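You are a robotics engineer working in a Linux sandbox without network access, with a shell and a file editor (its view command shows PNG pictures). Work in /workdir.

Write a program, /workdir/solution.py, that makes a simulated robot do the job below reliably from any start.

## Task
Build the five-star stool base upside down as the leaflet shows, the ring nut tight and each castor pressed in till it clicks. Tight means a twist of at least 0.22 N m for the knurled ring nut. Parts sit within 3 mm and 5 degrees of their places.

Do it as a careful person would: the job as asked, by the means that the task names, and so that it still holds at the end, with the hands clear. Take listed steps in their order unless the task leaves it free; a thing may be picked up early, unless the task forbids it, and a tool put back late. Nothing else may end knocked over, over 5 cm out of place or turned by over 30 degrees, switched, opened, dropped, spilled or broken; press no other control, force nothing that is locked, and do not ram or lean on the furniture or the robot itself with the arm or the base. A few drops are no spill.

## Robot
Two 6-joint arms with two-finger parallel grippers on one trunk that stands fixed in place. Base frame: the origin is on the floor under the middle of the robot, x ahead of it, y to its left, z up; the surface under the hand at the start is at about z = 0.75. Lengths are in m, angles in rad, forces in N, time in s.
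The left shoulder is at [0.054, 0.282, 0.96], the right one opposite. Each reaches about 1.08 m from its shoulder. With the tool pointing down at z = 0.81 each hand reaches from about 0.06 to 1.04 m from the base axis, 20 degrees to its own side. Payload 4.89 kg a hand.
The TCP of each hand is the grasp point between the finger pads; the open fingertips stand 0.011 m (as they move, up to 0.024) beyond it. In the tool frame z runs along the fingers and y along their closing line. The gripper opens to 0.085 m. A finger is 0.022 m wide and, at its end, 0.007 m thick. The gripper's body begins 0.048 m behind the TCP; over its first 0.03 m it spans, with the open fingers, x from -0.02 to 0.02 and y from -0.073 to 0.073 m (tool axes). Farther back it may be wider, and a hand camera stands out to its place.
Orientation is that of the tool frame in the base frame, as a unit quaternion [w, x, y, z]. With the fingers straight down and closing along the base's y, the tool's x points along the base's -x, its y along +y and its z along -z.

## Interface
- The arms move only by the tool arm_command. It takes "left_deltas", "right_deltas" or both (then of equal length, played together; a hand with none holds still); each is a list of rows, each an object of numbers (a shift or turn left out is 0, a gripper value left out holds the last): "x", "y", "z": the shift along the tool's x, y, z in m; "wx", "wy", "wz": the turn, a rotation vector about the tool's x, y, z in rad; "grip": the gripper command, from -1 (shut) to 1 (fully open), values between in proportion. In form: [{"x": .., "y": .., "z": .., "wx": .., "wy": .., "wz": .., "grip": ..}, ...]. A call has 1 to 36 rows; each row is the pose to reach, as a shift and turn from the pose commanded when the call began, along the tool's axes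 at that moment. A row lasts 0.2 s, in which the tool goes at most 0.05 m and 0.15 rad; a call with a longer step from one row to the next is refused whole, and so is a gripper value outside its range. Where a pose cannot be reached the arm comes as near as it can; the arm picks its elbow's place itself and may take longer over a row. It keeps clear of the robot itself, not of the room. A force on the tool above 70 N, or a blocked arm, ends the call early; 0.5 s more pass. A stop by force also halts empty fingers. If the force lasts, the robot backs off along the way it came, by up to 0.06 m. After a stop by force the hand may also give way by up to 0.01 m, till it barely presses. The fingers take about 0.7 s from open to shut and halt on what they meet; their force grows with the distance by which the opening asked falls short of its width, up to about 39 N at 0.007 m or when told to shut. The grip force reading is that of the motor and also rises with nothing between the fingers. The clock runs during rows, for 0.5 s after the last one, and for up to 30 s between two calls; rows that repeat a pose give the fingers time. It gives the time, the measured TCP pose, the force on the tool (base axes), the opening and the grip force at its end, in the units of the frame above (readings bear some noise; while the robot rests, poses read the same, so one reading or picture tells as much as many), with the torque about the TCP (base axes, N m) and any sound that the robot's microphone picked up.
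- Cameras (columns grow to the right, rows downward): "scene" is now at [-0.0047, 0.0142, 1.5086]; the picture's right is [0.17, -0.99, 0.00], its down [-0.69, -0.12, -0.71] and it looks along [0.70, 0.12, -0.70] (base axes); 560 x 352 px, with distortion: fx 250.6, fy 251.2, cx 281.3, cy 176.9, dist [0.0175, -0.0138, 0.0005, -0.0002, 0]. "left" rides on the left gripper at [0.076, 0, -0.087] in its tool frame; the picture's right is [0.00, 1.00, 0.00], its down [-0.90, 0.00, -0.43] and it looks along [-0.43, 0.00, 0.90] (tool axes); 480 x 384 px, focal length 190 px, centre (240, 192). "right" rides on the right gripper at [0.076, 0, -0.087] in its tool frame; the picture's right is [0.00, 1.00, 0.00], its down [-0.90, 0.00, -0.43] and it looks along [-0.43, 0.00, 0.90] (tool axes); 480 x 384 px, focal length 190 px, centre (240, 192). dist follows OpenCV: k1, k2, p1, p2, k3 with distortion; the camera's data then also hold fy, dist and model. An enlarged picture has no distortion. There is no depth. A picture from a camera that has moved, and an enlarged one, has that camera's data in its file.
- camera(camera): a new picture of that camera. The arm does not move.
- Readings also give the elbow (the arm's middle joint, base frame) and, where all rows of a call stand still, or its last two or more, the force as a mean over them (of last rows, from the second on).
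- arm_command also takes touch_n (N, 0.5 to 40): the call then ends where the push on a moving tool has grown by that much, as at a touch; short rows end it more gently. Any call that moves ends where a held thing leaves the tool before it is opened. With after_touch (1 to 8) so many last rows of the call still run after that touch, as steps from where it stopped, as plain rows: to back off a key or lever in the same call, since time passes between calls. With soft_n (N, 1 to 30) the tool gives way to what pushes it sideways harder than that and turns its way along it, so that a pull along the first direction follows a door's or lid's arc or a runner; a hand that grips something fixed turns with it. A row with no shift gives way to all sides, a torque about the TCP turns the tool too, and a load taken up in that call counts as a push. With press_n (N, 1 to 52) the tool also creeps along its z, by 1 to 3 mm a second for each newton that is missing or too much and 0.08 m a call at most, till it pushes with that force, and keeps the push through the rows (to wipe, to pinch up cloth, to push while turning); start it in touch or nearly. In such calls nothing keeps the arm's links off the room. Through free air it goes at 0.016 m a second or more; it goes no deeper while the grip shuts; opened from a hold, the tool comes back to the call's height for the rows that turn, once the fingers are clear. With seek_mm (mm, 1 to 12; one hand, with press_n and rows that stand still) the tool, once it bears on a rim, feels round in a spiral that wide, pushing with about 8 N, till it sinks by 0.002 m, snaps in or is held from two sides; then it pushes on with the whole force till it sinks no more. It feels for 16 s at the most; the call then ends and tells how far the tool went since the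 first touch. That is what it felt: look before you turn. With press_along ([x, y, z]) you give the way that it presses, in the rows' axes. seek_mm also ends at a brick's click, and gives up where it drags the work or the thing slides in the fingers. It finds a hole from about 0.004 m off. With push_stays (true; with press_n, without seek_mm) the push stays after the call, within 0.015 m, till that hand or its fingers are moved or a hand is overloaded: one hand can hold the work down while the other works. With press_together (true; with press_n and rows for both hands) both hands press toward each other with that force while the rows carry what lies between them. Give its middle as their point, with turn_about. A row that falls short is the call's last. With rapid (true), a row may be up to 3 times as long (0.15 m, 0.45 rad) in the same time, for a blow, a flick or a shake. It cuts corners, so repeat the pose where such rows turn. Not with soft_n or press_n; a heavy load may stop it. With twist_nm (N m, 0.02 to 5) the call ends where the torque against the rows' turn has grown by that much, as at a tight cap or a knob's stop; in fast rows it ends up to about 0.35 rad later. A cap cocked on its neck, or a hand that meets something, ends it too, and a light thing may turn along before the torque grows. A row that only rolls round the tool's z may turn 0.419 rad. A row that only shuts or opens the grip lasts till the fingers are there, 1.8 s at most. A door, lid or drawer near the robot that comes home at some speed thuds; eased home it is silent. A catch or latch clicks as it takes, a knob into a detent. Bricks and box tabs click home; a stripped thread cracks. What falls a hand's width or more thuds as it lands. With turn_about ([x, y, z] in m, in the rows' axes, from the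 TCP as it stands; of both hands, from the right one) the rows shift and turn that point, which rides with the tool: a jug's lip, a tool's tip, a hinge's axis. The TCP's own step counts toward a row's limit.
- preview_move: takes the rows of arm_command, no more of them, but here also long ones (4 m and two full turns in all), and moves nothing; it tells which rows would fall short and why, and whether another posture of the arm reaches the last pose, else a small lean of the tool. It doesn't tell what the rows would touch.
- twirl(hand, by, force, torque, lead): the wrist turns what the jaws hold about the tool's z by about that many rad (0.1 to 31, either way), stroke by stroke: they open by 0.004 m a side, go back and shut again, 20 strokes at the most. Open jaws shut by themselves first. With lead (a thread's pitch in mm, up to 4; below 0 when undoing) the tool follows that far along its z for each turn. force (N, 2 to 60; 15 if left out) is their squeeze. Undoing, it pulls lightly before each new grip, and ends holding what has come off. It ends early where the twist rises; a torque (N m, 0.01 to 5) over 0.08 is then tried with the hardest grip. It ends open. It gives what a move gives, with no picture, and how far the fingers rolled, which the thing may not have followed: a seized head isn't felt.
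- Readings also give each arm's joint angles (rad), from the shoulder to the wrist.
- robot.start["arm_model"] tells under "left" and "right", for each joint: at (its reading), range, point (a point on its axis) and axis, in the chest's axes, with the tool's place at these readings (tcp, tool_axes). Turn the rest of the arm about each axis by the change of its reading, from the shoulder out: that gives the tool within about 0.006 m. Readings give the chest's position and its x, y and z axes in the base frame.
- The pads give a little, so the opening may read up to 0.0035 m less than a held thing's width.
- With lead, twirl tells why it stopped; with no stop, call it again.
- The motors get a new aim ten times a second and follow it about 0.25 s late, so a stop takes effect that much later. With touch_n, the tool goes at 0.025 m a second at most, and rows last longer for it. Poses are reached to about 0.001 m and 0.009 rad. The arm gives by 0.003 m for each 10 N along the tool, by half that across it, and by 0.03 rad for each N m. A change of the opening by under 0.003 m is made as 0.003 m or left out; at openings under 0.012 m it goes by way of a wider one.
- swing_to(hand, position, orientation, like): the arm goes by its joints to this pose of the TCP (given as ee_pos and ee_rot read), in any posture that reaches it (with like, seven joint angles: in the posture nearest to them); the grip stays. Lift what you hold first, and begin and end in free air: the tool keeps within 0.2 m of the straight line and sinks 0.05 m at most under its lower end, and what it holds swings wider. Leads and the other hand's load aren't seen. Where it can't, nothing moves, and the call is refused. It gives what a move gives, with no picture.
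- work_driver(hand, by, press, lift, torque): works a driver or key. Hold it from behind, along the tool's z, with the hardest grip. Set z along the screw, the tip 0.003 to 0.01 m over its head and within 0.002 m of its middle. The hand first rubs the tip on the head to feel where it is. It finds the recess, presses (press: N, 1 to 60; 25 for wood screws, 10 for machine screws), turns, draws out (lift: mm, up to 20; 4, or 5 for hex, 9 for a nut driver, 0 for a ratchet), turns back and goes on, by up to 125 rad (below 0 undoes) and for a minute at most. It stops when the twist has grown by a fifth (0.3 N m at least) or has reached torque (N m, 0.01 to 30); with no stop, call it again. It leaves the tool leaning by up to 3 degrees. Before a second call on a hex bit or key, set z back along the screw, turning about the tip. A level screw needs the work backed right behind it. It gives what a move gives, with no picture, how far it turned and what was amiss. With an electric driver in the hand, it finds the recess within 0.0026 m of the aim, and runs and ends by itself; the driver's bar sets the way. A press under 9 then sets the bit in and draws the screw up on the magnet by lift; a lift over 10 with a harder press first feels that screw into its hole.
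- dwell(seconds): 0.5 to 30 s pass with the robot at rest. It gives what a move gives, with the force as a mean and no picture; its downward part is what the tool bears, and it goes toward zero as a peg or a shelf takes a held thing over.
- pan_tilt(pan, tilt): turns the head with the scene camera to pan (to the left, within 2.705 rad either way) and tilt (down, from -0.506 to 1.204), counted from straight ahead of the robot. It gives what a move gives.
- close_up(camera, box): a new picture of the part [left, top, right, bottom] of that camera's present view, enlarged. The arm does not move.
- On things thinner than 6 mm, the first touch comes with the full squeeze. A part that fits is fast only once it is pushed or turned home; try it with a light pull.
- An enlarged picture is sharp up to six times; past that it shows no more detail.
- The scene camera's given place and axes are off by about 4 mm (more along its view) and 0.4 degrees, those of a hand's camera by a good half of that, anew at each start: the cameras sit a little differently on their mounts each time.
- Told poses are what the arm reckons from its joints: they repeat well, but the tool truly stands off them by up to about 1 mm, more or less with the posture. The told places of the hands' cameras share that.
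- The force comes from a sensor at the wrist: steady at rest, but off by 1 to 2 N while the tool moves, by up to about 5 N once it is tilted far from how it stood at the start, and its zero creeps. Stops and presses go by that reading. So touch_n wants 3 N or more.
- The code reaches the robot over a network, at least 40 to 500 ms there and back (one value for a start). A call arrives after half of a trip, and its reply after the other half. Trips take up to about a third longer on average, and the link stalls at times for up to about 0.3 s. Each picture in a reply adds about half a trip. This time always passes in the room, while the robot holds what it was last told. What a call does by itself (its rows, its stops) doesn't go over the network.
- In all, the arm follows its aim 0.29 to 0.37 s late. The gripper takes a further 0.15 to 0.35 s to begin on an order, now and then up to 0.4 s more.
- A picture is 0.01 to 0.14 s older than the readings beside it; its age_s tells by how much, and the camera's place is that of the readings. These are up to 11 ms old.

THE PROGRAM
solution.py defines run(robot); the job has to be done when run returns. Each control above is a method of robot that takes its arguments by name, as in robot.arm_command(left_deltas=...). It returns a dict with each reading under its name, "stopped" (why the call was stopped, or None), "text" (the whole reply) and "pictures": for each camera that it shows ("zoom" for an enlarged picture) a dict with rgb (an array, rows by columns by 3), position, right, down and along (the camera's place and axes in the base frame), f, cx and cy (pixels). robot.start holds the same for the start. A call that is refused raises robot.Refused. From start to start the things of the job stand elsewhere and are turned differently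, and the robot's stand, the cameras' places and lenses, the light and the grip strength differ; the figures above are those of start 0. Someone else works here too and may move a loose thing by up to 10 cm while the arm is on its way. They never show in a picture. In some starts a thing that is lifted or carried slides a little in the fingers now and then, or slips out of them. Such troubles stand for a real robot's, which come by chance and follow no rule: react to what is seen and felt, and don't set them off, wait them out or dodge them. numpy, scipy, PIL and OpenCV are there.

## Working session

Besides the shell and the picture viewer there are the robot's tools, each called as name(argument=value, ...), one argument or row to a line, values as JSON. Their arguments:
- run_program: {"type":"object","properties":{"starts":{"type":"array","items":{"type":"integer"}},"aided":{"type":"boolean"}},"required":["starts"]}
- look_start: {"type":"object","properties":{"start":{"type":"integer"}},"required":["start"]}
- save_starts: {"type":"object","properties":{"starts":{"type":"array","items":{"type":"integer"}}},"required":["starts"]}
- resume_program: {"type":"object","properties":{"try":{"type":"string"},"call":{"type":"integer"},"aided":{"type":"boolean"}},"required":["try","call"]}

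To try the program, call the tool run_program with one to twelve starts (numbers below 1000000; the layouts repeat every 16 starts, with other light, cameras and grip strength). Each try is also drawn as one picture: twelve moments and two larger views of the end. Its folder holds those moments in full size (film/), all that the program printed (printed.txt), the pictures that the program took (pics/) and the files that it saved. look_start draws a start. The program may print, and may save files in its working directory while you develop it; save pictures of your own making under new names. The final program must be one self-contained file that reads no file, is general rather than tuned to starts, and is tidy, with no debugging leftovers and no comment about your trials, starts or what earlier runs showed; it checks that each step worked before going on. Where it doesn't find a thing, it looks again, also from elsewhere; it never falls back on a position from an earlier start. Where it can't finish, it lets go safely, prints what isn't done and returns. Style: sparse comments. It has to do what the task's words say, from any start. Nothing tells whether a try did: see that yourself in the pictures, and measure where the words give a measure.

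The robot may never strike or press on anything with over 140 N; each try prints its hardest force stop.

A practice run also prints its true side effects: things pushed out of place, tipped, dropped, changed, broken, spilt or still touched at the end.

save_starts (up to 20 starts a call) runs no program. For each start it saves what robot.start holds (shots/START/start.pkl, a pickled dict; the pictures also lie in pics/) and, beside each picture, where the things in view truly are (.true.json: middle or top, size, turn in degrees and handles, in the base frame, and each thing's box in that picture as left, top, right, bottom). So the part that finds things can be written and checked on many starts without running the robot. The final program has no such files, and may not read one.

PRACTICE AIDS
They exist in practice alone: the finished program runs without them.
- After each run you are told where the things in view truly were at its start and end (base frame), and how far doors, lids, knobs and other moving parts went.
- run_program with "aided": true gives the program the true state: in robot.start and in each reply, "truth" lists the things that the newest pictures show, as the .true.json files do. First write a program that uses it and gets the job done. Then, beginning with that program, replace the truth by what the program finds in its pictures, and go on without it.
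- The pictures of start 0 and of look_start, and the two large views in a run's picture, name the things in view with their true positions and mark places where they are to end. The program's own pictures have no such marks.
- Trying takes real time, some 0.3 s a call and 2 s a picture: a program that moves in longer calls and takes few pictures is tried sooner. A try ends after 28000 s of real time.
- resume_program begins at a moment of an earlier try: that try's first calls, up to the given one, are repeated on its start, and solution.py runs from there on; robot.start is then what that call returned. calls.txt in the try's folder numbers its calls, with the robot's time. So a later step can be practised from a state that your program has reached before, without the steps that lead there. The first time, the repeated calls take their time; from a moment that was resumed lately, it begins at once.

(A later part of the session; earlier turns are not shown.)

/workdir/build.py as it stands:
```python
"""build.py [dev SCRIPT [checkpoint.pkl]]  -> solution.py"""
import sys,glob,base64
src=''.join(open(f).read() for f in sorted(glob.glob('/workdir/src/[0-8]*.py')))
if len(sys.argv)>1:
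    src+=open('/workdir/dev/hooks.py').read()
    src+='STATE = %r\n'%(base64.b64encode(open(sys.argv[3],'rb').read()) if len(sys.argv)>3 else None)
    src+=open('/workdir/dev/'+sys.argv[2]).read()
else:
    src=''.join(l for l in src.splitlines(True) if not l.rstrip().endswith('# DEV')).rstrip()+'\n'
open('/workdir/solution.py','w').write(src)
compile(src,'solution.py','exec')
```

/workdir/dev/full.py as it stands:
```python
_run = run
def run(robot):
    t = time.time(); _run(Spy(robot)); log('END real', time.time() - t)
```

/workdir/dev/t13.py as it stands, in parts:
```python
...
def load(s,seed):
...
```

run_program(
  starts=[83,84,85,86,87,88,89,90,91,92,93,94],
)

```text
start 83: the program crashed; ended at 162 s after 78 calls; force stops 0; side effects: kd hub is still touched; picture: runs/036_start83/film.png
truly, at the start (base frame, m): slotted hub middle [0.78, 0.237, 0.783], turned -13.0 degrees; aluminium leg middle [0.607, 0.574, 0.777], turned -90.0 degrees; nylon sleeve middle [0.683, -0.083, 0.772], turned 76.0 degrees; aluminium leg middle [0.663, 0.574, 0.777], turned -90.0 degrees; nylon sleeve middle [0.755, -0.104, 0.771], turned 113.0 degrees; aluminium leg middle [0.719, 0.574, 0.777], turned -90.0 degrees; nylon sleeve middle [0.683, -0.129, 0.771], turned -125.0 degrees; aluminium leg middle [0.775, 0.574, 0.777], turned -90.0 degrees; nylon sleeve middle [0.797, -0.049, 0.771], turned -14.0 degrees; aluminium leg middle [0.831, 0.574, 0.777], turned -90.0 degrees; nylon sleeve middle [0.918, -0.07, 0.771], turned 61.0 degrees; retaining plate middle [0.922, 0.62, 0.767], turned -90.0 degrees; push-in castor middle [0.599, -0.202, 0.783], turned 0.0 degrees; push-in castor middle [0.618, -0.112, 0.783], turned 12.0 degrees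; push-in castor middle [0.702, -0.189, 0.783], turned 85.0 degrees; push-in castor middle [0.847, -0.108, 0.783], turned 69.0 degrees
truly, at the end (base frame, m): slotted hub middle [0.727, 0.233, 0.804], turned 18.0 degrees; aluminium leg middle [0.607, 0.574, 0.777], turned -90.0 degrees; nylon sleeve middle [0.683, -0.083, 0.772], turned 76.0 degrees; aluminium leg middle [0.663, 0.574, 0.777], turned -90.0 degrees; nylon sleeve middle [0.755, -0.104, 0.771], turned 113.0 degrees; aluminium leg middle [0.719, 0.574, 0.777], turned -90.0 degrees; nylon sleeve middle [0.683, -0.129, 0.771], turned -125.0 degrees; aluminium leg middle [0.775, 0.574, 0.777], turned -90.0 degrees; nylon sleeve middle [0.797, -0.049, 0.771], turned -14.0 degrees; aluminium leg middle [0.831, 0.574, 0.777], turned -90.0 degrees; nylon sleeve middle [0.918, -0.07, 0.771], turned 61.0 degrees; retaining plate middle [0.922, 0.62, 0.767], turned -90.0 degrees; push-in castor middle [0.599, -0.202, 0.783], turned 0.0 degrees; push-in castor middle [0.618, -0.112, 0.783], turned 12.0 degrees; push-in castor middle [0.702, -0.189, 0.783], turned 85.0 degrees; push-in castor middle [0.847, -0.108, 0.783], turned 69.0 degrees
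Traceback (most recent call last):
  File "solution.py", line 1922, in run
    t = time.time(); _run(Spy(robot)); log('END real', time.time() - t)
                     ~~~~^^^^^^^^^^^^
  File "solution.py", line 1867, in run
    job.build()
    ~~~~~~~~~^^
  File "solution.py", line 1844, in build
    self.advance(shape)
    ~~~~~~~~~~~~^^^^^^^
  File "solution.py", line 1831, in advance
    self.carry(shape in (HUB, LEG) and planner.in_the_way() or things)
    ~~~~~~~~~~^^^^^^^^^^^^^^^^^^^^^^^^^^^^^^^^^^^^^^^^^^^^^^^^^^^^^^^^
  File "solution.py", line 1585, in carry
    self.set_down(hand, plan.goal)
    ~~~~~~~~~~~~~^^^^^^^^^^^^^^^^^
  File "solution.py", line 1603, in set_down
    log('  lay', left, rotvec(thing.pose @ inv(pose)) / DEG)  # DEV
                 ^^^^
NameError: name 'left' is not defined. Did you mean: 'self.left'?

start 84: the program crashed; ended at 164 s after 78 calls; force stops 0; side effects: kd hub is still touched; picture: runs/036_start84/film.png
truly, at the start (base frame, m): slotted hub middle [0.722, 0.17, 0.783], turned 45.0 degrees; aluminium leg middle [0.631, 0.547, 0.777], turned -87.0 degrees; nylon sleeve middle [0.647, -0.109, 0.771], turned -91.0 degrees; aluminium leg middle [0.687, 0.55, 0.777], turned -87.0 degrees; nylon sleeve middle [0.736, -0.064, 0.771], turned -96.0 degrees; aluminium leg middle [0.743, 0.553, 0.777], turned -87.0 degrees; nylon sleeve middle [0.728, 0.01, 0.759], turned -175.0 degrees; aluminium leg middle [0.799, 0.557, 0.777], turned -87.0 degrees; nylon sleeve middle [0.976, -0.074, 0.762], turned 18.0 degrees; aluminium leg middle [0.855, 0.56, 0.777], turned -87.0 degrees; nylon sleeve middle [0.841, -0.027, 0.771], turned 49.0 degrees; retaining plate middle [0.943, 0.611, 0.767], turned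 -87.0 degrees; push-in castor middle [0.595, -0.209, 0.783], turned -14.0 degrees; push-in castor middle [0.713, -0.13, 0.785], turned 36.0 degrees; push-in castor middle [0.795, -0.203, 0.783], turned -1.0 degrees; push-in castor middle [0.866, -0.117, 0.785], turned 175.0 degrees
truly, at the end (base frame, m): slotted hub middle [0.723, 0.22, 0.805], turned 17.0 degrees; aluminium leg middle [0.631, 0.547, 0.777], turned -87.0 degrees; nylon sleeve middle [0.647, -0.109, 0.771], turned -91.0 degrees; aluminium leg middle [0.687, 0.55, 0.777], turned -87.0 degrees; nylon sleeve middle [0.736, -0.064, 0.771], turned -96.0 degrees; aluminium leg middle [0.743, 0.553, 0.777], turned -87.0 degrees; nylon sleeve middle [0.728, 0.01, 0.759], turned -175.0 degrees; aluminium leg middle [0.799, 0.557, 0.777], turned -87.0 degrees; nylon sleeve middle [0.976, -0.074, 0.762], turned 18.0 degrees; aluminium leg middle [0.855, 0.56, 0.777], turned -87.0 degrees; nylon sleeve middle [0.841, -0.027, 0.771], turned 49.0 degrees; retaining plate middle [0.943, 0.611, 0.767], turned -87.0 degrees; push-in castor middle [0.595, -0.209, 0.783], turned -14.0 degrees; push-in castor middle [0.713, -0.13, 0.785], turned 36.0 degrees; push-in castor middle [0.795, -0.203, 0.783], turned -1.0 degrees; push-in castor middle [0.866, -0.117, 0.785], turned 175.0 degrees
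Traceback (most recent call last):
  File "solution.py", line 1922, in run
    t = time.time(); _run(Spy(robot)); log('END real', time.time() - t)
                     ~~~~^^^^^^^^^^^^
  File "solution.py", line 1867, in run
    job.build()
    ~~~~~~~~~^^
  File "solution.py", line 1844, in build
    self.advance(shape)
    ~~~~~~~~~~~~^^^^^^^
  File "solution.py", line 1831, in advance
    self.carry(shape in (HUB, LEG) and planner.in_the_way() or things)
    ~~~~~~~~~~^^^^^^^^^^^^^^^^^^^^^^^^^^^^^^^^^^^^^^^^^^^^^^^^^^^^^^^^
  File "solution.py", line 1585, in carry
    self.set_down(hand, plan.goal)
    ~~~~~~~~~~~~~^^^^^^^^^^^^^^^^^
  File "solution.py", line 1603, in set_down
    log('  lay', left, rotvec(thing.pose @ inv(pose)) / DEG)  # DEV
                 ^^^^
NameError: name 'left' is not defined. Did you mean: 'self.left'?

start 85: the program crashed; ended at 154 s after 78 calls; force stops 0; side effects: kd hub is still touched; picture: runs/036_start85/film.png
truly, at the start (base frame, m): slotted hub middle [0.797, 0.175, 0.783], turned -60.0 degrees; aluminium leg middle [0.62, 0.446, 0.777], turned -88.0 degrees; nylon sleeve middle [0.762, -0.221, 0.771], turned -83.0 degrees; aluminium leg middle [0.676, 0.448, 0.777], turned -88.0 degrees; nylon sleeve middle [0.71, -0.11, 0.771], turned 2.0 degrees; aluminium leg middle [0.732, 0.451, 0.777], turned -88.0 degrees; nylon sleeve middle [0.746, -0.137, 0.771], turned -90.0 degrees; aluminium leg middle [0.788, 0.453, 0.777], turned -88.0 degrees; nylon sleeve middle [0.842, 0.013, 0.762], turned -88.0 degrees; aluminium leg middle [0.844, 0.456, 0.777], turned -88.0 degrees; nylon sleeve middle [0.848, -0.116, 0.771], turned -81.0 degrees; retaining plate middle [0.933, 0.505, 0.767], turned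 -88.0 degrees; push-in castor middle [0.654, -0.222, 0.783], turned -131.0 degrees; push-in castor middle [0.595, -0.185, 0.783], turned -41.0 degrees; push-in castor middle [0.661, -0.349, 0.777], turned -130.0 degrees; push-in castor middle [0.82, -0.213, 0.803], turned -90.0 degrees
truly, at the end (base frame, m): slotted hub middle [0.716, 0.121, 0.805], turned -54.0 degrees; aluminium leg middle [0.62, 0.446, 0.777], turned -88.0 degrees; nylon sleeve middle [0.762, -0.221, 0.771], turned -83.0 degrees; aluminium leg middle [0.676, 0.448, 0.777], turned -88.0 degrees; nylon sleeve middle [0.71, -0.11, 0.771], turned 2.0 degrees; aluminium leg middle [0.732, 0.451, 0.777], turned -88.0 degrees; nylon sleeve middle [0.746, -0.137, 0.771], turned -90.0 degrees; aluminium leg middle [0.788, 0.453, 0.777], turned -88.0 degrees; nylon sleeve middle [0.842, 0.013, 0.762], turned -88.0 degrees; aluminium leg middle [0.844, 0.456, 0.777], turned -88.0 degrees; nylon sleeve middle [0.848, -0.116, 0.771], turned -81.0 degrees; retaining plate middle [0.933, 0.505, 0.767], turned -88.0 degrees; push-in castor middle [0.654, -0.222, 0.783], turned -131.0 degrees; push-in castor middle [0.595, -0.185, 0.783], turned -41.0 degrees; push-in castor middle [0.661, -0.349, 0.777], turned -130.0 degrees; push-in castor middle [0.82, -0.213, 0.803], turned -90.0 degrees
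Traceback (most recent call last):
  File "solution.py", line 1922, in run
    t = time.time(); _run(Spy(robot)); log('END real', time.time() - t)
                     ~~~~^^^^^^^^^^^^
  File "solution.py", line 1867, in run
    job.build()
    ~~~~~~~~~^^
  File "solution.py", line 1844, in build
    self.advance(shape)
    ~~~~~~~~~~~~^^^^^^^
  File "solution.py", line 1831, in advance
    self.carry(shape in (HUB, LEG) and planner.in_the_way() or things)
    ~~~~~~~~~~^^^^^^^^^^^^^^^^^^^^^^^^^^^^^^^^^^^^^^^^^^^^^^^^^^^^^^^^
  File "solution.py", line 1585, in carry
    self.set_down(hand, plan.goal)
    ~~~~~~~~~~~~~^^^^^^^^^^^^^^^^^
  File "solution.py", line 1603, in set_down
    log('  lay', left, rotvec(thing.pose @ inv(pose)) / DEG)  # DEV
                 ^^^^
NameError: name 'left' is not defined. Did you mean: 'self.left'?

start 86: the program crashed; ended at 146 s after 78 calls; force stops 0; side effects: kd hub is still touched; picture: runs/036_start86/film.png
truly, at the start (base frame, m): slotted hub middle [0.774, 0.265, 0.783], turned 127.0 degrees; aluminium leg middle [0.627, 0.544, 0.777], turned -86.0 degrees; nylon sleeve middle [0.629, -0.051, 0.771], turned -111.0 degrees; aluminium leg middle [0.683, 0.548, 0.777], turned -86.0 degrees; nylon sleeve middle [0.594, -0.137, 0.771], turned -3.0 degrees; aluminium leg middle [0.739, 0.552, 0.777], turned -86.0 degrees; nylon sleeve middle [0.758, -0.118, 0.771], turned 51.0 degrees; aluminium leg middle [0.795, 0.556, 0.777], turned -86.0 degrees; nylon sleeve middle [0.983, -0.009, 0.762], turned 146.0 degrees; aluminium leg middle [0.851, 0.559, 0.777], turned -86.0 degrees; nylon sleeve middle [0.951, -0.109, 0.759], turned -151.0 degrees; retaining plate middle [0.938, 0.611, 0.767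], turned -86.0 degrees; push-in castor middle [0.607, -0.198, 0.803], turned -86.0 degrees; push-in castor middle [0.672, -0.121, 0.803], turned -86.0 degrees; push-in castor middle [0.738, -0.199, 0.783], turned 33.0 degrees; push-in castor middle [0.812, -0.111, 0.803], turned -86.0 degrees
truly, at the end (base frame, m): slotted hub middle [0.717, 0.219, 0.804], turned 90.0 degrees; aluminium leg middle [0.627, 0.544, 0.777], turned -86.0 degrees; nylon sleeve middle [0.629, -0.051, 0.771], turned -111.0 degrees; aluminium leg middle [0.683, 0.548, 0.777], turned -86.0 degrees; nylon sleeve middle [0.594, -0.137, 0.771], turned -3.0 degrees; aluminium leg middle [0.739, 0.552, 0.777], turned -86.0 degrees; nylon sleeve middle [0.758, -0.118, 0.771], turned 51.0 degrees; aluminium leg middle [0.795, 0.556, 0.777], turned -86.0 degrees; nylon sleeve middle [0.983, -0.009, 0.762], turned 146.0 degrees; aluminium leg middle [0.851, 0.559, 0.777], turned -86.0 degrees; nylon sleeve middle [0.951, -0.109, 0.759], turned -151.0 degrees; retaining plate middle [0.938, 0.611, 0.767], turned -86.0 degrees; push-in castor middle [0.607, -0.198, 0.803], turned -86.0 degrees; push-in castor middle [0.672, -0.121, 0.803], turned -86.0 degrees; push-in castor middle [0.738, -0.199, 0.783], turned 33.0 degrees; push-in castor middle [0.812, -0.111, 0.803], turned -86.0 degrees
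Traceback (most recent call last):
  File "solution.py", line 1922, in run
    t = time.time(); _run(Spy(robot)); log('END real', time.time() - t)
                     ~~~~^^^^^^^^^^^^
  File "solution.py", line 1867, in run
    job.build()
    ~~~~~~~~~^^
  File "solution.py", line 1844, in build
    self.advance(shape)
    ~~~~~~~~~~~~^^^^^^^
  File "solution.py", line 1831, in advance
    self.carry(shape in (HUB, LEG) and planner.in_the_way() or things)
    ~~~~~~~~~~^^^^^^^^^^^^^^^^^^^^^^^^^^^^^^^^^^^^^^^^^^^^^^^^^^^^^^^^
  File "solution.py", line 1585, in carry
    self.set_down(hand, plan.goal)
    ~~~~~~~~~~~~~^^^^^^^^^^^^^^^^^
  File "solution.py", line 1603, in set_down
    log('  lay', left, rotvec(thing.pose @ inv(pose)) / DEG)  # DEV
                 ^^^^
NameError: name 'left' is not defined. Did you mean: 'self.left'?

start 87: the program crashed; ended at 175 s after 81 calls; force stops 0; side effects: kd nut is still touched; picture: runs/036_start87/film.png
truly, at the start (base frame, m): slotted hub middle [0.837, 0.177, 0.783], turned 84.0 degrees; aluminium leg middle [0.607, 0.524, 0.777], turned -90.0 degrees; nylon sleeve middle [0.618, -0.113, 0.771], turned 58.0 degrees; aluminium leg middle [0.663, 0.524, 0.777], turned -90.0 degrees; nylon sleeve middle [0.552, -0.094, 0.759], turned -95.0 degrees; aluminium leg middle [0.719, 0.524, 0.777], turned -90.0 degrees; nylon sleeve middle [0.652, -0.049, 0.762], turned -91.0 degrees; aluminium leg middle [0.775, 0.524, 0.777], turned -90.0 degrees; nylon sleeve middle [0.798, -0.088, 0.771], turned -45.0 degrees; aluminium leg middle [0.831, 0.524, 0.777], turned -90.0 degrees; nylon sleeve middle [0.894, -0.141, 0.771], turned 5.0 degrees; retaining plate middle [0.922, 0.57, 0.767], turned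 -90.0 degrees; push-in castor middle [0.654, -0.202, 0.783], turned -27.0 degrees; push-in castor middle [0.741, -0.162, 0.783], turned -15.0 degrees; push-in castor middle [0.794, -0.24, 0.783], turned 7.0 degrees; push-in castor middle [0.968, -0.177, 0.774], turned 125.0 degrees
truly, at the end (base frame, m): slotted hub middle [0.837, 0.177, 0.783], turned 84.0 degrees; aluminium leg middle [0.607, 0.524, 0.777], turned -90.0 degrees; nylon sleeve middle [0.618, -0.113, 0.771], turned 58.0 degrees; aluminium leg middle [0.663, 0.524, 0.777], turned -90.0 degrees; nylon sleeve middle [0.552, -0.094, 0.759], turned -95.0 degrees; aluminium leg middle [0.719, 0.524, 0.777], turned -90.0 degrees; nylon sleeve middle [0.652, -0.049, 0.762], turned -91.0 degrees; aluminium leg middle [0.775, 0.524, 0.777], turned -90.0 degrees; nylon sleeve middle [0.798, -0.088, 0.771], turned -45.0 degrees; aluminium leg middle [0.831, 0.524, 0.777], turned -90.0 degrees; nylon sleeve middle [0.894, -0.141, 0.771], turned 5.0 degrees; retaining plate middle [0.922, 0.57, 0.767], turned -90.0 degrees; push-in castor middle [0.654, -0.202, 0.783], turned -27.0 degrees; push-in castor middle [0.741, -0.162, 0.783], turned -15.0 degrees; push-in castor middle [0.794, -0.24, 0.783], turned 7.0 degrees; push-in castor middle [0.968, -0.177, 0.774], turned 125.0 degrees
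Traceback (most recent call last):
  File "solution.py", line 1922, in run
    t = time.time(); _run(Spy(robot)); log('END real', time.time() - t)
                     ~~~~^^^^^^^^^^^^
  File "solution.py", line 1867, in run
    job.build()
    ~~~~~~~~~^^
  File "solution.py", line 1844, in build
    self.advance(shape)
    ~~~~~~~~~~~~^^^^^^^
  File "solution.py", line 1831, in advance
    self.carry(shape in (HUB, LEG) and planner.in_the_way() or things)
    ~~~~~~~~~~^^^^^^^^^^^^^^^^^^^^^^^^^^^^^^^^^^^^^^^^^^^^^^^^^^^^^^^^
  File "solution.py", line 1585, in carry
    self.set_down(hand, plan.goal)
    ~~~~~~~~~~~~~^^^^^^^^^^^^^^^^^
  File "solution.py", line 1603, in set_down
    log('  lay', left, rotvec(thing.pose @ inv(pose)) / DEG)  # DEV
                 ^^^^
NameError: name 'left' is not defined. Did you mean: 'self.left'?

start 88: the program crashed; ended at 157 s after 78 calls; force stops 0; side effects: kd hub is still touched; picture: runs/036_start88/film.png
truly, at the start (base frame, m): slotted hub middle [0.76, 0.262, 0.783], turned 96.0 degrees; aluminium leg middle [0.632, 0.628, 0.777], turned -90.0 degrees; nylon sleeve middle [0.554, 0.023, 0.76], turned -105.0 degrees; aluminium leg middle [0.688, 0.628, 0.777], turned -90.0 degrees; nylon sleeve middle [0.649, 0.052, 0.762], turned 20.0 degrees; aluminium leg middle [0.744, 0.628, 0.777], turned -90.0 degrees; nylon sleeve middle [0.722, 0.0, 0.771], turned -82.0 degrees; aluminium leg middle [0.8, 0.629, 0.777], turned -90.0 degrees; nylon sleeve middle [0.85, 0.099, 0.762], turned -14.0 degrees; aluminium leg middle [0.856, 0.629, 0.777], turned -90.0 degrees; nylon sleeve middle [0.89, 0.03, 0.771], turned 171.0 degrees; retaining plate middle [1.011, 0.683, 0.765], turned 100.0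 degrees; push-in castor middle [0.549, -0.072, 0.778], turned -11.0 degrees; push-in castor middle [0.639, -0.043, 0.783], turned 8.0 degrees; push-in castor middle [0.723, -0.139, 0.783], turned 25.0 degrees; push-in castor middle [0.819, -0.063, 0.803], turned -90.0 degrees
truly, at the end (base frame, m): slotted hub middle [0.724, 0.282, 0.805], turned 90.0 degrees; aluminium leg middle [0.632, 0.628, 0.777], turned -90.0 degrees; nylon sleeve middle [0.554, 0.023, 0.76], turned -105.0 degrees; aluminium leg middle [0.688, 0.628, 0.777], turned -90.0 degrees; nylon sleeve middle [0.649, 0.052, 0.762], turned 20.0 degrees; aluminium leg middle [0.744, 0.628, 0.777], turned -90.0 degrees; nylon sleeve middle [0.722, 0.0, 0.771], turned -82.0 degrees; aluminium leg middle [0.8, 0.629, 0.777], turned -90.0 degrees; nylon sleeve middle [0.85, 0.099, 0.762], turned -14.0 degrees; aluminium leg middle [0.856, 0.629, 0.777], turned -90.0 degrees; nylon sleeve middle [0.89, 0.03, 0.771], turned 171.0 degrees; retaining plate middle [1.011, 0.683, 0.765], turned 100.0 degrees; push-in castor middle [0.549, -0.072, 0.778], turned -11.0 degrees; push-in castor middle [0.639, -0.043, 0.783], turned 8.0 degrees; push-in castor middle [0.723, -0.139, 0.783], turned 25.0 degrees; push-in castor middle [0.819, -0.063, 0.803], turned -90.0 degrees
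Traceback (most recent call last):
  File "solution.py", line 1922, in run
    t = time.time(); _run(Spy(robot)); log('END real', time.time() - t)
                     ~~~~^^^^^^^^^^^^
  File "solution.py", line 1867, in run
    job.build()
    ~~~~~~~~~^^
  File "solution.py", line 1844, in build
    self.advance(shape)
    ~~~~~~~~~~~~^^^^^^^
  File "solution.py", line 1831, in advance
    self.carry(shape in (HUB, LEG) and planner.in_the_way() or things)
    ~~~~~~~~~~^^^^^^^^^^^^^^^^^^^^^^^^^^^^^^^^^^^^^^^^^^^^^^^^^^^^^^^^
  File "solution.py", line 1585, in carry
    self.set_down(hand, plan.goal)
    ~~~~~~~~~~~~~^^^^^^^^^^^^^^^^^
  File "solution.py", line 1603, in set_down
    log('  lay', left, rotvec(thing.pose @ inv(pose)) / DEG)  # DEV
                 ^^^^
NameError: name 'left' is not defined. Did you mean: 'self.left'?

start 89: the program crashed; ended at 163 s after 78 calls; force stops 0; side effects: kd hub is still touched; picture: runs/036_start89/film.png
truly, at the start (base frame, m): slotted hub middle [0.759, 0.28, 0.783], turned -71.0 degrees; aluminium leg middle [0.599, 0.576, 0.777], turned -91.0 degrees; nylon sleeve middle [0.568, -0.227, 0.762], turned 180.0 degrees; aluminium leg middle [0.655, 0.574, 0.777], turned -91.0 degrees; nylon sleeve middle [0.764, -0.092, 0.771], turned 123.0 degrees; aluminium leg middle [0.711, 0.573, 0.777], turned -91.0 degrees; nylon sleeve middle [0.707, -0.024, 0.771], turned -139.0 degrees; aluminium leg middle [0.767, 0.572, 0.777], turned -91.0 degrees; nylon sleeve middle [0.794, 0.103, 0.762], turned -21.0 degrees; aluminium leg middle [0.823, 0.57, 0.777], turned -91.0 degrees; nylon sleeve middle [0.821, -0.017, 0.771], turned 165.0 degrees; retaining plate middle [0.979, 0.609, 0.765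], turned -75.0 degrees; push-in castor middle [0.636, -0.188, 0.783], turned 55.0 degrees; push-in castor middle [0.712, -0.127, 0.783], turned -57.0 degrees; push-in castor middle [0.809, -0.202, 0.783], turned -67.0 degrees; push-in castor middle [0.82, -0.113, 0.803], turned -90.0 degrees
truly, at the end (base frame, m): slotted hub middle [0.745, 0.25, 0.804], turned -74.0 degrees; aluminium leg middle [0.599, 0.576, 0.777], turned -91.0 degrees; nylon sleeve middle [0.568, -0.227, 0.762], turned 180.0 degrees; aluminium leg middle [0.655, 0.574, 0.777], turned -91.0 degrees; nylon sleeve middle [0.764, -0.092, 0.771], turned 123.0 degrees; aluminium leg middle [0.711, 0.573, 0.777], turned -91.0 degrees; nylon sleeve middle [0.707, -0.024, 0.771], turned -139.0 degrees; aluminium leg middle [0.767, 0.572, 0.777], turned -91.0 degrees; nylon sleeve middle [0.794, 0.103, 0.762], turned -21.0 degrees; aluminium leg middle [0.823, 0.57, 0.777], turned -91.0 degrees; nylon sleeve middle [0.821, -0.017, 0.771], turned 165.0 degrees; retaining plate middle [0.979, 0.609, 0.765], turned -75.0 degrees; push-in castor middle [0.636, -0.188, 0.783], turned 55.0 degrees; push-in castor middle [0.712, -0.127, 0.783], turned -57.0 degrees; push-in castor middle [0.809, -0.202, 0.783], turned -67.0 degrees; push-in castor middle [0.82, -0.113, 0.803], turned -90.0 degrees
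Traceback (most recent call last):
  File "solution.py", line 1922, in run
    t = time.time(); _run(Spy(robot)); log('END real', time.time() - t)
                     ~~~~^^^^^^^^^^^^
  File "solution.py", line 1867, in run
    job.build()
    ~~~~~~~~~^^
  File "solution.py", line 1844, in build
    self.advance(shape)
    ~~~~~~~~~~~~^^^^^^^
  File "solution.py", line 1831, in advance
    self.carry(shape in (HUB, LEG) and planner.in_the_way() or things)
    ~~~~~~~~~~^^^^^^^^^^^^^^^^^^^^^^^^^^^^^^^^^^^^^^^^^^^^^^^^^^^^^^^^
  File "solution.py", line 1585, in carry
    self.set_down(hand, plan.goal)
    ~~~~~~~~~~~~~^^^^^^^^^^^^^^^^^
  File "solution.py", line 1603, in set_down
    log('  lay', left, rotvec(thing.pose @ inv(pose)) / DEG)  # DEV
                 ^^^^
NameError: name 'left' is not defined. Did you mean: 'self.left'?

start 90: the program crashed; ended at 156 s after 78 calls; force stops 0; side effects: kd hub is still touched; picture: runs/036_start90/film.png
truly, at the start (base frame, m): slotted hub middle [0.744, 0.226, 0.783], turned -132.0 degrees; aluminium leg middle [0.61, 0.553, 0.777], turned -88.0 degrees; nylon sleeve middle [0.587, -0.039, 0.771], turned 32.0 degrees; aluminium leg middle [0.666, 0.554, 0.777], turned -88.0 degrees; nylon sleeve middle [0.684, -0.01, 0.771], turned -143.0 degrees; aluminium leg middle [0.722, 0.556, 0.777], turned -88.0 degrees; nylon sleeve middle [0.728, -0.112, 0.771], turned -81.0 degrees; aluminium leg middle [0.778, 0.557, 0.777], turned -88.0 degrees; nylon sleeve middle [0.838, 0.074, 0.762], turned 136.0 degrees; aluminium leg middle [0.834, 0.559, 0.777], turned -88.0 degrees; nylon sleeve middle [0.859, -0.068, 0.771], turned 54.0 degrees; retaining plate middle [0.924, 0.607, 0.767],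 turned -88.0 degrees; push-in castor middle [0.574, -0.241, 0.777], turned 131.0 degrees; push-in castor middle [0.618, -0.118, 0.783], turned 52.0 degrees; push-in castor middle [0.741, -0.199, 0.783], turned -7.0 degrees; push-in castor middle [1.001, -0.118, 0.774], turned 81.0 degrees
truly, at the end (base frame, m): slotted hub middle [0.732, 0.219, 0.803], turned -125.0 degrees; aluminium leg middle [0.61, 0.553, 0.777], turned -88.0 degrees; nylon sleeve middle [0.587, -0.039, 0.771], turned 32.0 degrees; aluminium leg middle [0.666, 0.554, 0.777], turned -88.0 degrees; nylon sleeve middle [0.684, -0.01, 0.771], turned -143.0 degrees; aluminium leg middle [0.722, 0.556, 0.777], turned -88.0 degrees; nylon sleeve middle [0.728, -0.112, 0.771], turned -81.0 degrees; aluminium leg middle [0.778, 0.557, 0.777], turned -88.0 degrees; nylon sleeve middle [0.838, 0.074, 0.762], turned 136.0 degrees; aluminium leg middle [0.834, 0.559, 0.777], turned -88.0 degrees; nylon sleeve middle [0.859, -0.068, 0.771], turned 54.0 degrees; retaining plate middle [0.924, 0.607, 0.767], turned -88.0 degrees; push-in castor middle [0.574, -0.241, 0.777], turned 131.0 degrees; push-in castor middle [0.618, -0.118, 0.783], turned 52.0 degrees; push-in castor middle [0.741, -0.199, 0.783], turned -7.0 degrees; push-in castor middle [1.001, -0.118, 0.774], turned 81.0 degrees
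Traceback (most recent call last):
  File "solution.py", line 1922, in run
    t = time.time(); _run(Spy(robot)); log('END real', time.time() - t)
                     ~~~~^^^^^^^^^^^^
  File "solution.py", line 1867, in run
    job.build()
    ~~~~~~~~~^^
  File "solution.py", line 1844, in build
    self.advance(shape)
    ~~~~~~~~~~~~^^^^^^^
  File "solution.py", line 1831, in advance
    self.carry(shape in (HUB, LEG) and planner.in_the_way() or things)
    ~~~~~~~~~~^^^^^^^^^^^^^^^^^^^^^^^^^^^^^^^^^^^^^^^^^^^^^^^^^^^^^^^^
  File "solution.py", line 1585, in carry
    self.set_down(hand, plan.goal)
    ~~~~~~~~~~~~~^^^^^^^^^^^^^^^^^
  File "solution.py", line 1603, in set_down
    log('  lay', left, rotvec(thing.pose @ inv(pose)) / DEG)  # DEV
                 ^^^^
NameError: name 'left' is not defined. Did you mean: 'self.left'?

start 91: the program crashed; ended at 146 s after 78 calls; force stops 0; side effects: kd hub is still touched; picture: runs/036_start91/film.png
truly, at the start (base frame, m): slotted hub middle [0.744, 0.207, 0.783], turned 170.0 degrees; aluminium leg middle [0.62, 0.579, 0.777], turned -91.0 degrees; nylon sleeve middle [0.585, -0.029, 0.771], turned 6.0 degrees; aluminium leg middle [0.676, 0.577, 0.777], turned -91.0 degrees; nylon sleeve middle [0.619, -0.145, 0.771], turned -136.0 degrees; aluminium leg middle [0.732, 0.576, 0.777], turned -91.0 degrees; nylon sleeve middle [0.736, -0.071, 0.771], turned 117.0 degrees; aluminium leg middle [0.788, 0.575, 0.777], turned -91.0 degrees; nylon sleeve middle [0.788, -0.054, 0.771], turned 113.0 degrees; aluminium leg middle [0.844, 0.573, 0.777], turned -91.0 degrees; nylon sleeve middle [0.952, 0.014, 0.762], turned -166.0 degrees; retaining plate middle [0.936, 0.616, 0.767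], turned -91.0 degrees; push-in castor middle [0.603, -0.237, 0.781], turned 59.0 degrees; push-in castor middle [0.68, -0.113, 0.803], turned -90.0 degrees; push-in castor middle [0.68, -0.185, 0.783], turned 88.0 degrees; push-in castor middle [0.82, -0.113, 0.803], turned -90.0 degrees
truly, at the end (base frame, m): slotted hub middle [0.731, 0.226, 0.805], turned 164.0 degrees; aluminium leg middle [0.62, 0.579, 0.777], turned -91.0 degrees; nylon sleeve middle [0.585, -0.029, 0.771], turned 6.0 degrees; aluminium leg middle [0.676, 0.577, 0.777], turned -91.0 degrees; nylon sleeve middle [0.619, -0.145, 0.771], turned -136.0 degrees; aluminium leg middle [0.732, 0.576, 0.777], turned -91.0 degrees; nylon sleeve middle [0.736, -0.071, 0.771], turned 117.0 degrees; aluminium leg middle [0.788, 0.575, 0.777], turned -91.0 degrees; nylon sleeve middle [0.788, -0.054, 0.771], turned 113.0 degrees; aluminium leg middle [0.844, 0.573, 0.777], turned -91.0 degrees; nylon sleeve middle [0.952, 0.014, 0.762], turned -166.0 degrees; retaining plate middle [0.936, 0.616, 0.767], turned -91.0 degrees; push-in castor middle [0.603, -0.237, 0.781], turned 59.0 degrees; push-in castor middle [0.68, -0.113, 0.803], turned -90.0 degrees; push-in castor middle [0.68, -0.185, 0.783], turned 88.0 degrees; push-in castor middle [0.82, -0.113, 0.803], turned -90.0 degrees
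Traceback (most recent call last):
  File "solution.py", line 1922, in run
    t = time.time(); _run(Spy(robot)); log('END real', time.time() - t)
                     ~~~~^^^^^^^^^^^^
  File "solution.py", line 1867, in run
    job.build()
    ~~~~~~~~~^^
  File "solution.py", line 1844, in build
    self.advance(shape)
    ~~~~~~~~~~~~^^^^^^^
  File "solution.py", line 1831, in advance
    self.carry(shape in (HUB, LEG) and planner.in_the_way() or things)
    ~~~~~~~~~~^^^^^^^^^^^^^^^^^^^^^^^^^^^^^^^^^^^^^^^^^^^^^^^^^^^^^^^^
  File "solution.py", line 1585, in carry
    self.set_down(hand, plan.goal)
    ~~~~~~~~~~~~~^^^^^^^^^^^^^^^^^
  File "solution.py", line 1603, in set_down
    log('  lay', left, rotvec(thing.pose @ inv(pose)) / DEG)  # DEV
                 ^^^^
NameError: name 'left' is not defined. Did you mean: 'self.left'?

start 92: the program crashed; ended at 171 s after 79 calls; force stops 0; side effects: kd sleeve2 is still touched; picture: runs/036_start92/film.png
truly, at the start (base frame, m): slotted hub middle [0.79, 0.138, 0.783], turned -25.0 degrees; aluminium leg middle [0.607, 0.475, 0.777], turned -90.0 degrees; nylon sleeve middle [0.607, -0.183, 0.771], turned -74.0 degrees; aluminium leg middle [0.663, 0.476, 0.777], turned -90.0 degrees; nylon sleeve middle [0.773, -0.072, 0.76], turned 157.0 degrees; aluminium leg middle [0.719, 0.476, 0.777], turned -90.0 degrees; nylon sleeve middle [0.567, -0.106, 0.762], turned -33.0 degrees; aluminium leg middle [0.775, 0.476, 0.777], turned -90.0 degrees; nylon sleeve middle [0.988, -0.115, 0.762], turned -104.0 degrees; aluminium leg middle [0.831, 0.477, 0.777], turned -90.0 degrees; nylon sleeve middle [0.836, -0.118, 0.771], turned 51.0 degrees; retaining plate middle [0.922, 0.523, 0.767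], turned -90.0 degrees; push-in castor middle [0.565, -0.301, 0.782], turned -22.0 degrees; push-in castor middle [0.751, -0.213, 0.783], turned -169.0 degrees; push-in castor middle [0.754, -0.307, 0.783], turned 12.0 degrees; push-in castor middle [0.82, -0.213, 0.803], turned -90.0 degrees
truly, at the end (base frame, m): slotted hub middle [0.79, 0.138, 0.783], turned -25.0 degrees; aluminium leg middle [0.607, 0.475, 0.777], turned -90.0 degrees; aluminium leg middle [0.663, 0.476, 0.777], turned -90.0 degrees; nylon sleeve middle [0.634, 0.291, 0.782], turned 130.0 degrees; aluminium leg middle [0.719, 0.476, 0.777], turned -90.0 degrees; aluminium leg middle [0.775, 0.476, 0.777], turned -90.0 degrees; nylon sleeve middle [0.988, -0.115, 0.762], turned -104.0 degrees; aluminium leg middle [0.831, 0.477, 0.777], turned -90.0 degrees; nylon sleeve middle [0.836, -0.118, 0.771], turned 51.0 degrees; retaining plate middle [0.922, 0.523, 0.767], turned -90.0 degrees; push-in castor middle [0.751, -0.213, 0.783], turned -169.0 degrees; push-in castor middle [0.82, -0.213, 0.803], turned -90.0 degrees; push-in castor middle [0.946, -0.242, 0.783], turned -103.0 degrees; knurled ring nut middle [1.001, 0.31, 0.757], turned -104.0 degrees; leg board middle [0.77, 0.477, 0.758], turned -90.0 degrees; orange work t-shirt middle [0.782, 0.692, 0.794], its own corners (two of the hem, then the upper outer ends) [[0.79, 0.598, 0.753], [0.764, 0.702, 0.752], [0.911, 0.611, 0.762], [0.723, 0.623, 0.751]], the middle of its top edge [0.814, 0.802, 0.755], 12% lying open
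Traceback (most recent call last):
  File "solution.py", line 1922, in run
    t = time.time(); _run(Spy(robot)); log('END real', time.time() - t)
                     ~~~~^^^^^^^^^^^^
  File "solution.py", line 1867, in run
    job.build()
    ~~~~~~~~~^^
  File "solution.py", line 1844, in build
    self.advance(shape)
    ~~~~~~~~~~~~^^^^^^^
  File "solution.py", line 1831, in advance
    self.carry(shape in (HUB, LEG) and planner.in_the_way() or things)
    ~~~~~~~~~~^^^^^^^^^^^^^^^^^^^^^^^^^^^^^^^^^^^^^^^^^^^^^^^^^^^^^^^^
  File "solution.py", line 1585, in carry
    self.set_down(hand, plan.goal)
    ~~~~~~~~~~~~~^^^^^^^^^^^^^^^^^
  File "solution.py", line 1603, in set_down
    log('  lay', left, rotvec(thing.pose @ inv(pose)) / DEG)  # DEV
                 ^^^^
NameError: name 'left' is not defined. Did you mean: 'self.left'?

start 93: the program crashed; ended at 179 s after 78 calls; force stops 0; side effects: kd hub is still touched; picture: runs/036_start93/film.png
truly, at the start (base frame, m): slotted hub middle [0.73, 0.259, 0.783], turned -146.0 degrees; aluminium leg middle [0.625, 0.561, 0.777], turned -90.0 degrees; nylon sleeve middle [0.552, -0.095, 0.76], turned 55.0 degrees; aluminium leg middle [0.681, 0.561, 0.777], turned -90.0 degrees; nylon sleeve middle [0.662, 0.012, 0.76], turned 148.0 degrees; aluminium leg middle [0.737, 0.562, 0.777], turned -90.0 degrees; nylon sleeve middle [0.615, -0.073, 0.771], turned 90.0 degrees; aluminium leg middle [0.793, 0.562, 0.777], turned -90.0 degrees; nylon sleeve middle [0.786, -0.045, 0.771], turned 60.0 degrees; aluminium leg middle [0.849, 0.562, 0.777], turned -90.0 degrees; nylon sleeve middle [0.944, 0.013, 0.762], turned -159.0 degrees; retaining plate middle [0.94, 0.608, 0.767], turned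 -90.0 degrees; push-in castor middle [0.562, -0.197, 0.78], turned 170.0 degrees; push-in castor middle [0.681, -0.14, 0.789], turned 71.0 degrees; push-in castor middle [0.664, -0.264, 0.774], turned 127.0 degrees; push-in castor middle [0.801, -0.151, 0.783], turned 159.0 degrees
truly, at the end (base frame, m): slotted hub middle [0.738, 0.221, 0.803], turned -126.0 degrees; aluminium leg middle [0.625, 0.561, 0.777], turned -90.0 degrees; nylon sleeve middle [0.552, -0.095, 0.76], turned 55.0 degrees; aluminium leg middle [0.681, 0.561, 0.777], turned -90.0 degrees; nylon sleeve middle [0.662, 0.012, 0.76], turned 148.0 degrees; aluminium leg middle [0.737, 0.562, 0.777], turned -90.0 degrees; nylon sleeve middle [0.615, -0.073, 0.771], turned 90.0 degrees; aluminium leg middle [0.793, 0.562, 0.777], turned -90.0 degrees; nylon sleeve middle [0.786, -0.045, 0.771], turned 60.0 degrees; aluminium leg middle [0.849, 0.562, 0.777], turned -90.0 degrees; nylon sleeve middle [0.944, 0.013, 0.762], turned -159.0 degrees; retaining plate middle [0.94, 0.608, 0.767], turned -90.0 degrees; push-in castor middle [0.562, -0.197, 0.78], turned 170.0 degrees; push-in castor middle [0.681, -0.14, 0.789], turned 71.0 degrees; push-in castor middle [0.664, -0.264, 0.774], turned 127.0 degrees; push-in castor middle [0.801, -0.151, 0.783], turned 159.0 degrees
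Traceback (most recent call last):
  File "solution.py", line 1922, in run
    t = time.time(); _run(Spy(robot)); log('END real', time.time() - t)
                     ~~~~^^^^^^^^^^^^
  File "solution.py", line 1867, in run
    job.build()
    ~~~~~~~~~^^
  File "solution.py", line 1844, in build
    self.advance(shape)
    ~~~~~~~~~~~~^^^^^^^
  File "solution.py", line 1831, in advance
    self.carry(shape in (HUB, LEG) and planner.in_the_way() or things)
    ~~~~~~~~~~^^^^^^^^^^^^^^^^^^^^^^^^^^^^^^^^^^^^^^^^^^^^^^^^^^^^^^^^
  File "solution.py", line 1585, in carry
    self.set_down(hand, plan.goal)
    ~~~~~~~~~~~~~^^^^^^^^^^^^^^^^^
  File "solution.py", line 1603, in set_down
    log('  lay', left, rotvec(thing.pose @ inv(pose)) / DEG)  # DEV
                 ^^^^
NameError: name 'left' is not defined. Did you mean: 'self.left'?

start 94: the program crashed; ended at 150 s after 78 calls; force stops 0; side effects: kd sleeve5 is still touched; picture: runs/036_start94/film.png
truly, at the start (base frame, m): slotted hub middle [0.835, 0.383, 0.783], turned 99.0 degrees; aluminium leg middle [0.611, 0.681, 0.777], turned -91.0 degrees; nylon sleeve middle [0.777, 0.021, 0.771], turned 62.0 degrees; aluminium leg middle [0.667, 0.68, 0.777], turned -91.0 degrees; nylon sleeve middle [0.705, 0.035, 0.771], turned 23.0 degrees; aluminium leg middle [0.723, 0.679, 0.777], turned -91.0 degrees; nylon sleeve middle [0.763, 0.082, 0.771], turned 11.0 degrees; aluminium leg middle [0.779, 0.678, 0.777], turned -91.0 degrees; nylon sleeve middle [0.865, 0.193, 0.762], turned -33.0 degrees; aluminium leg middle [0.835, 0.677, 0.777], turned -91.0 degrees; nylon sleeve middle [0.821, 0.124, 0.762], turned 151.0 degrees; retaining plate middle [0.927, 0.721, 0.767], turned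 -91.0 degrees; push-in castor middle [0.614, -0.108, 0.783], turned 27.0 degrees; push-in castor middle [0.615, -0.017, 0.783], turned 30.0 degrees; push-in castor middle [0.75, -0.084, 0.803], turned -90.0 degrees; push-in castor middle [0.852, -0.025, 0.783], turned -81.0 degrees
truly, at the end (base frame, m): slotted hub middle [0.835, 0.383, 0.783], turned 99.0 degrees; aluminium leg middle [0.611, 0.681, 0.777], turned -91.0 degrees; nylon sleeve middle [0.777, 0.021, 0.771], turned 62.0 degrees; aluminium leg middle [0.667, 0.68, 0.777], turned -91.0 degrees; nylon sleeve middle [0.705, 0.035, 0.771], turned 23.0 degrees; aluminium leg middle [0.723, 0.679, 0.777], turned -91.0 degrees; nylon sleeve middle [0.763, 0.082, 0.771], turned 11.0 degrees; aluminium leg middle [0.779, 0.678, 0.777], turned -91.0 degrees; nylon sleeve middle [0.865, 0.193, 0.762], turned -33.0 degrees; aluminium leg middle [0.835, 0.677, 0.777], turned -91.0 degrees; nylon sleeve middle [0.666, 0.491, 0.782], turned -179.0 degrees; retaining plate middle [0.927, 0.721, 0.767], turned -91.0 degrees; push-in castor middle [0.614, -0.108, 0.783], turned 27.0 degrees; push-in castor middle [0.615, -0.017, 0.783], turned 30.0 degrees; push-in castor middle [0.75, -0.084, 0.803], turned -90.0 degrees; push-in castor middle [0.852, -0.025, 0.783], turned -81.0 degrees
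Traceback (most recent call last):
  File "solution.py", line 1922, in run
    t = time.time(); _run(Spy(robot)); log('END real', time.time() - t)
                     ~~~~^^^^^^^^^^^^
  File "solution.py", line 1867, in run
    job.build()
    ~~~~~~~~~^^
  File "solution.py", line 1844, in build
    self.advance(shape)
    ~~~~~~~~~~~~^^^^^^^
  File "solution.py", line 1831, in advance
    self.carry(shape in (HUB, LEG) and planner.in_the_way() or things)
    ~~~~~~~~~~^^^^^^^^^^^^^^^^^^^^^^^^^^^^^^^^^^^^^^^^^^^^^^^^^^^^^^^^
  File "solution.py", line 1585, in carry
    self.set_down(hand, plan.goal)
    ~~~~~~~~~~~~~^^^^^^^^^^^^^^^^^
  File "solution.py", line 1603, in set_down
    log('  lay', left, rotvec(thing.pose @ inv(pose)) / DEG)  # DEV
                 ^^^^
NameError: name 'left' is not defined. Did you mean: 'self.left'?
```

```bash
cd /workdir && sed -i "s/log('  lay', left,/log('  lay', share,/" src/70_job.py && cat >> build.py <<'EOF'

import symtable,builtins
top=symtable.symtable(src,'solution.py','exec')
known={s.get_name() for s in top.get_symbols() if s.is_assigned() or s.is_imported() or s.is_namespace()}|set(dir(builtins))
def walk(t):
    for s in t.get_symbols():
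        if s.is_global() and s.is_referenced() and s.get_name() not in known and not s.get_name().startswith('__'): print('UNDEFINED',t.get_name(),s.get_name())
    for c in t.get_children(): walk(c)
walk(top)
EOF
python3 build.py && python3 build.py dev full.py; python3 - <<'EOF'
import glob,json,collections
seen=collections.defaultdict(dict)
for f in glob.glob('/workdir/shots/*/**/*.true.json',recursive=True):
    st=f.split('/')[3]
    d=json.load(open(f))
    items=d if isinstance(d,list) else d.get('things',d)
    for t in items:
        n=t.get('name'); 
        seen[n][st]=t.get('middle') or t.get('top')
for n,v in seen.items():
    print(n,len(v), [ (k,[round(x,2) for x in p]) for k,p in list(v.items())[:6] if p] if len(v)<12 else '')
EOF
```

```text
slotted hub 16 
aluminium leg 16 
nylon sleeve 16 
retaining plate 16 
push-in castor 16 
```

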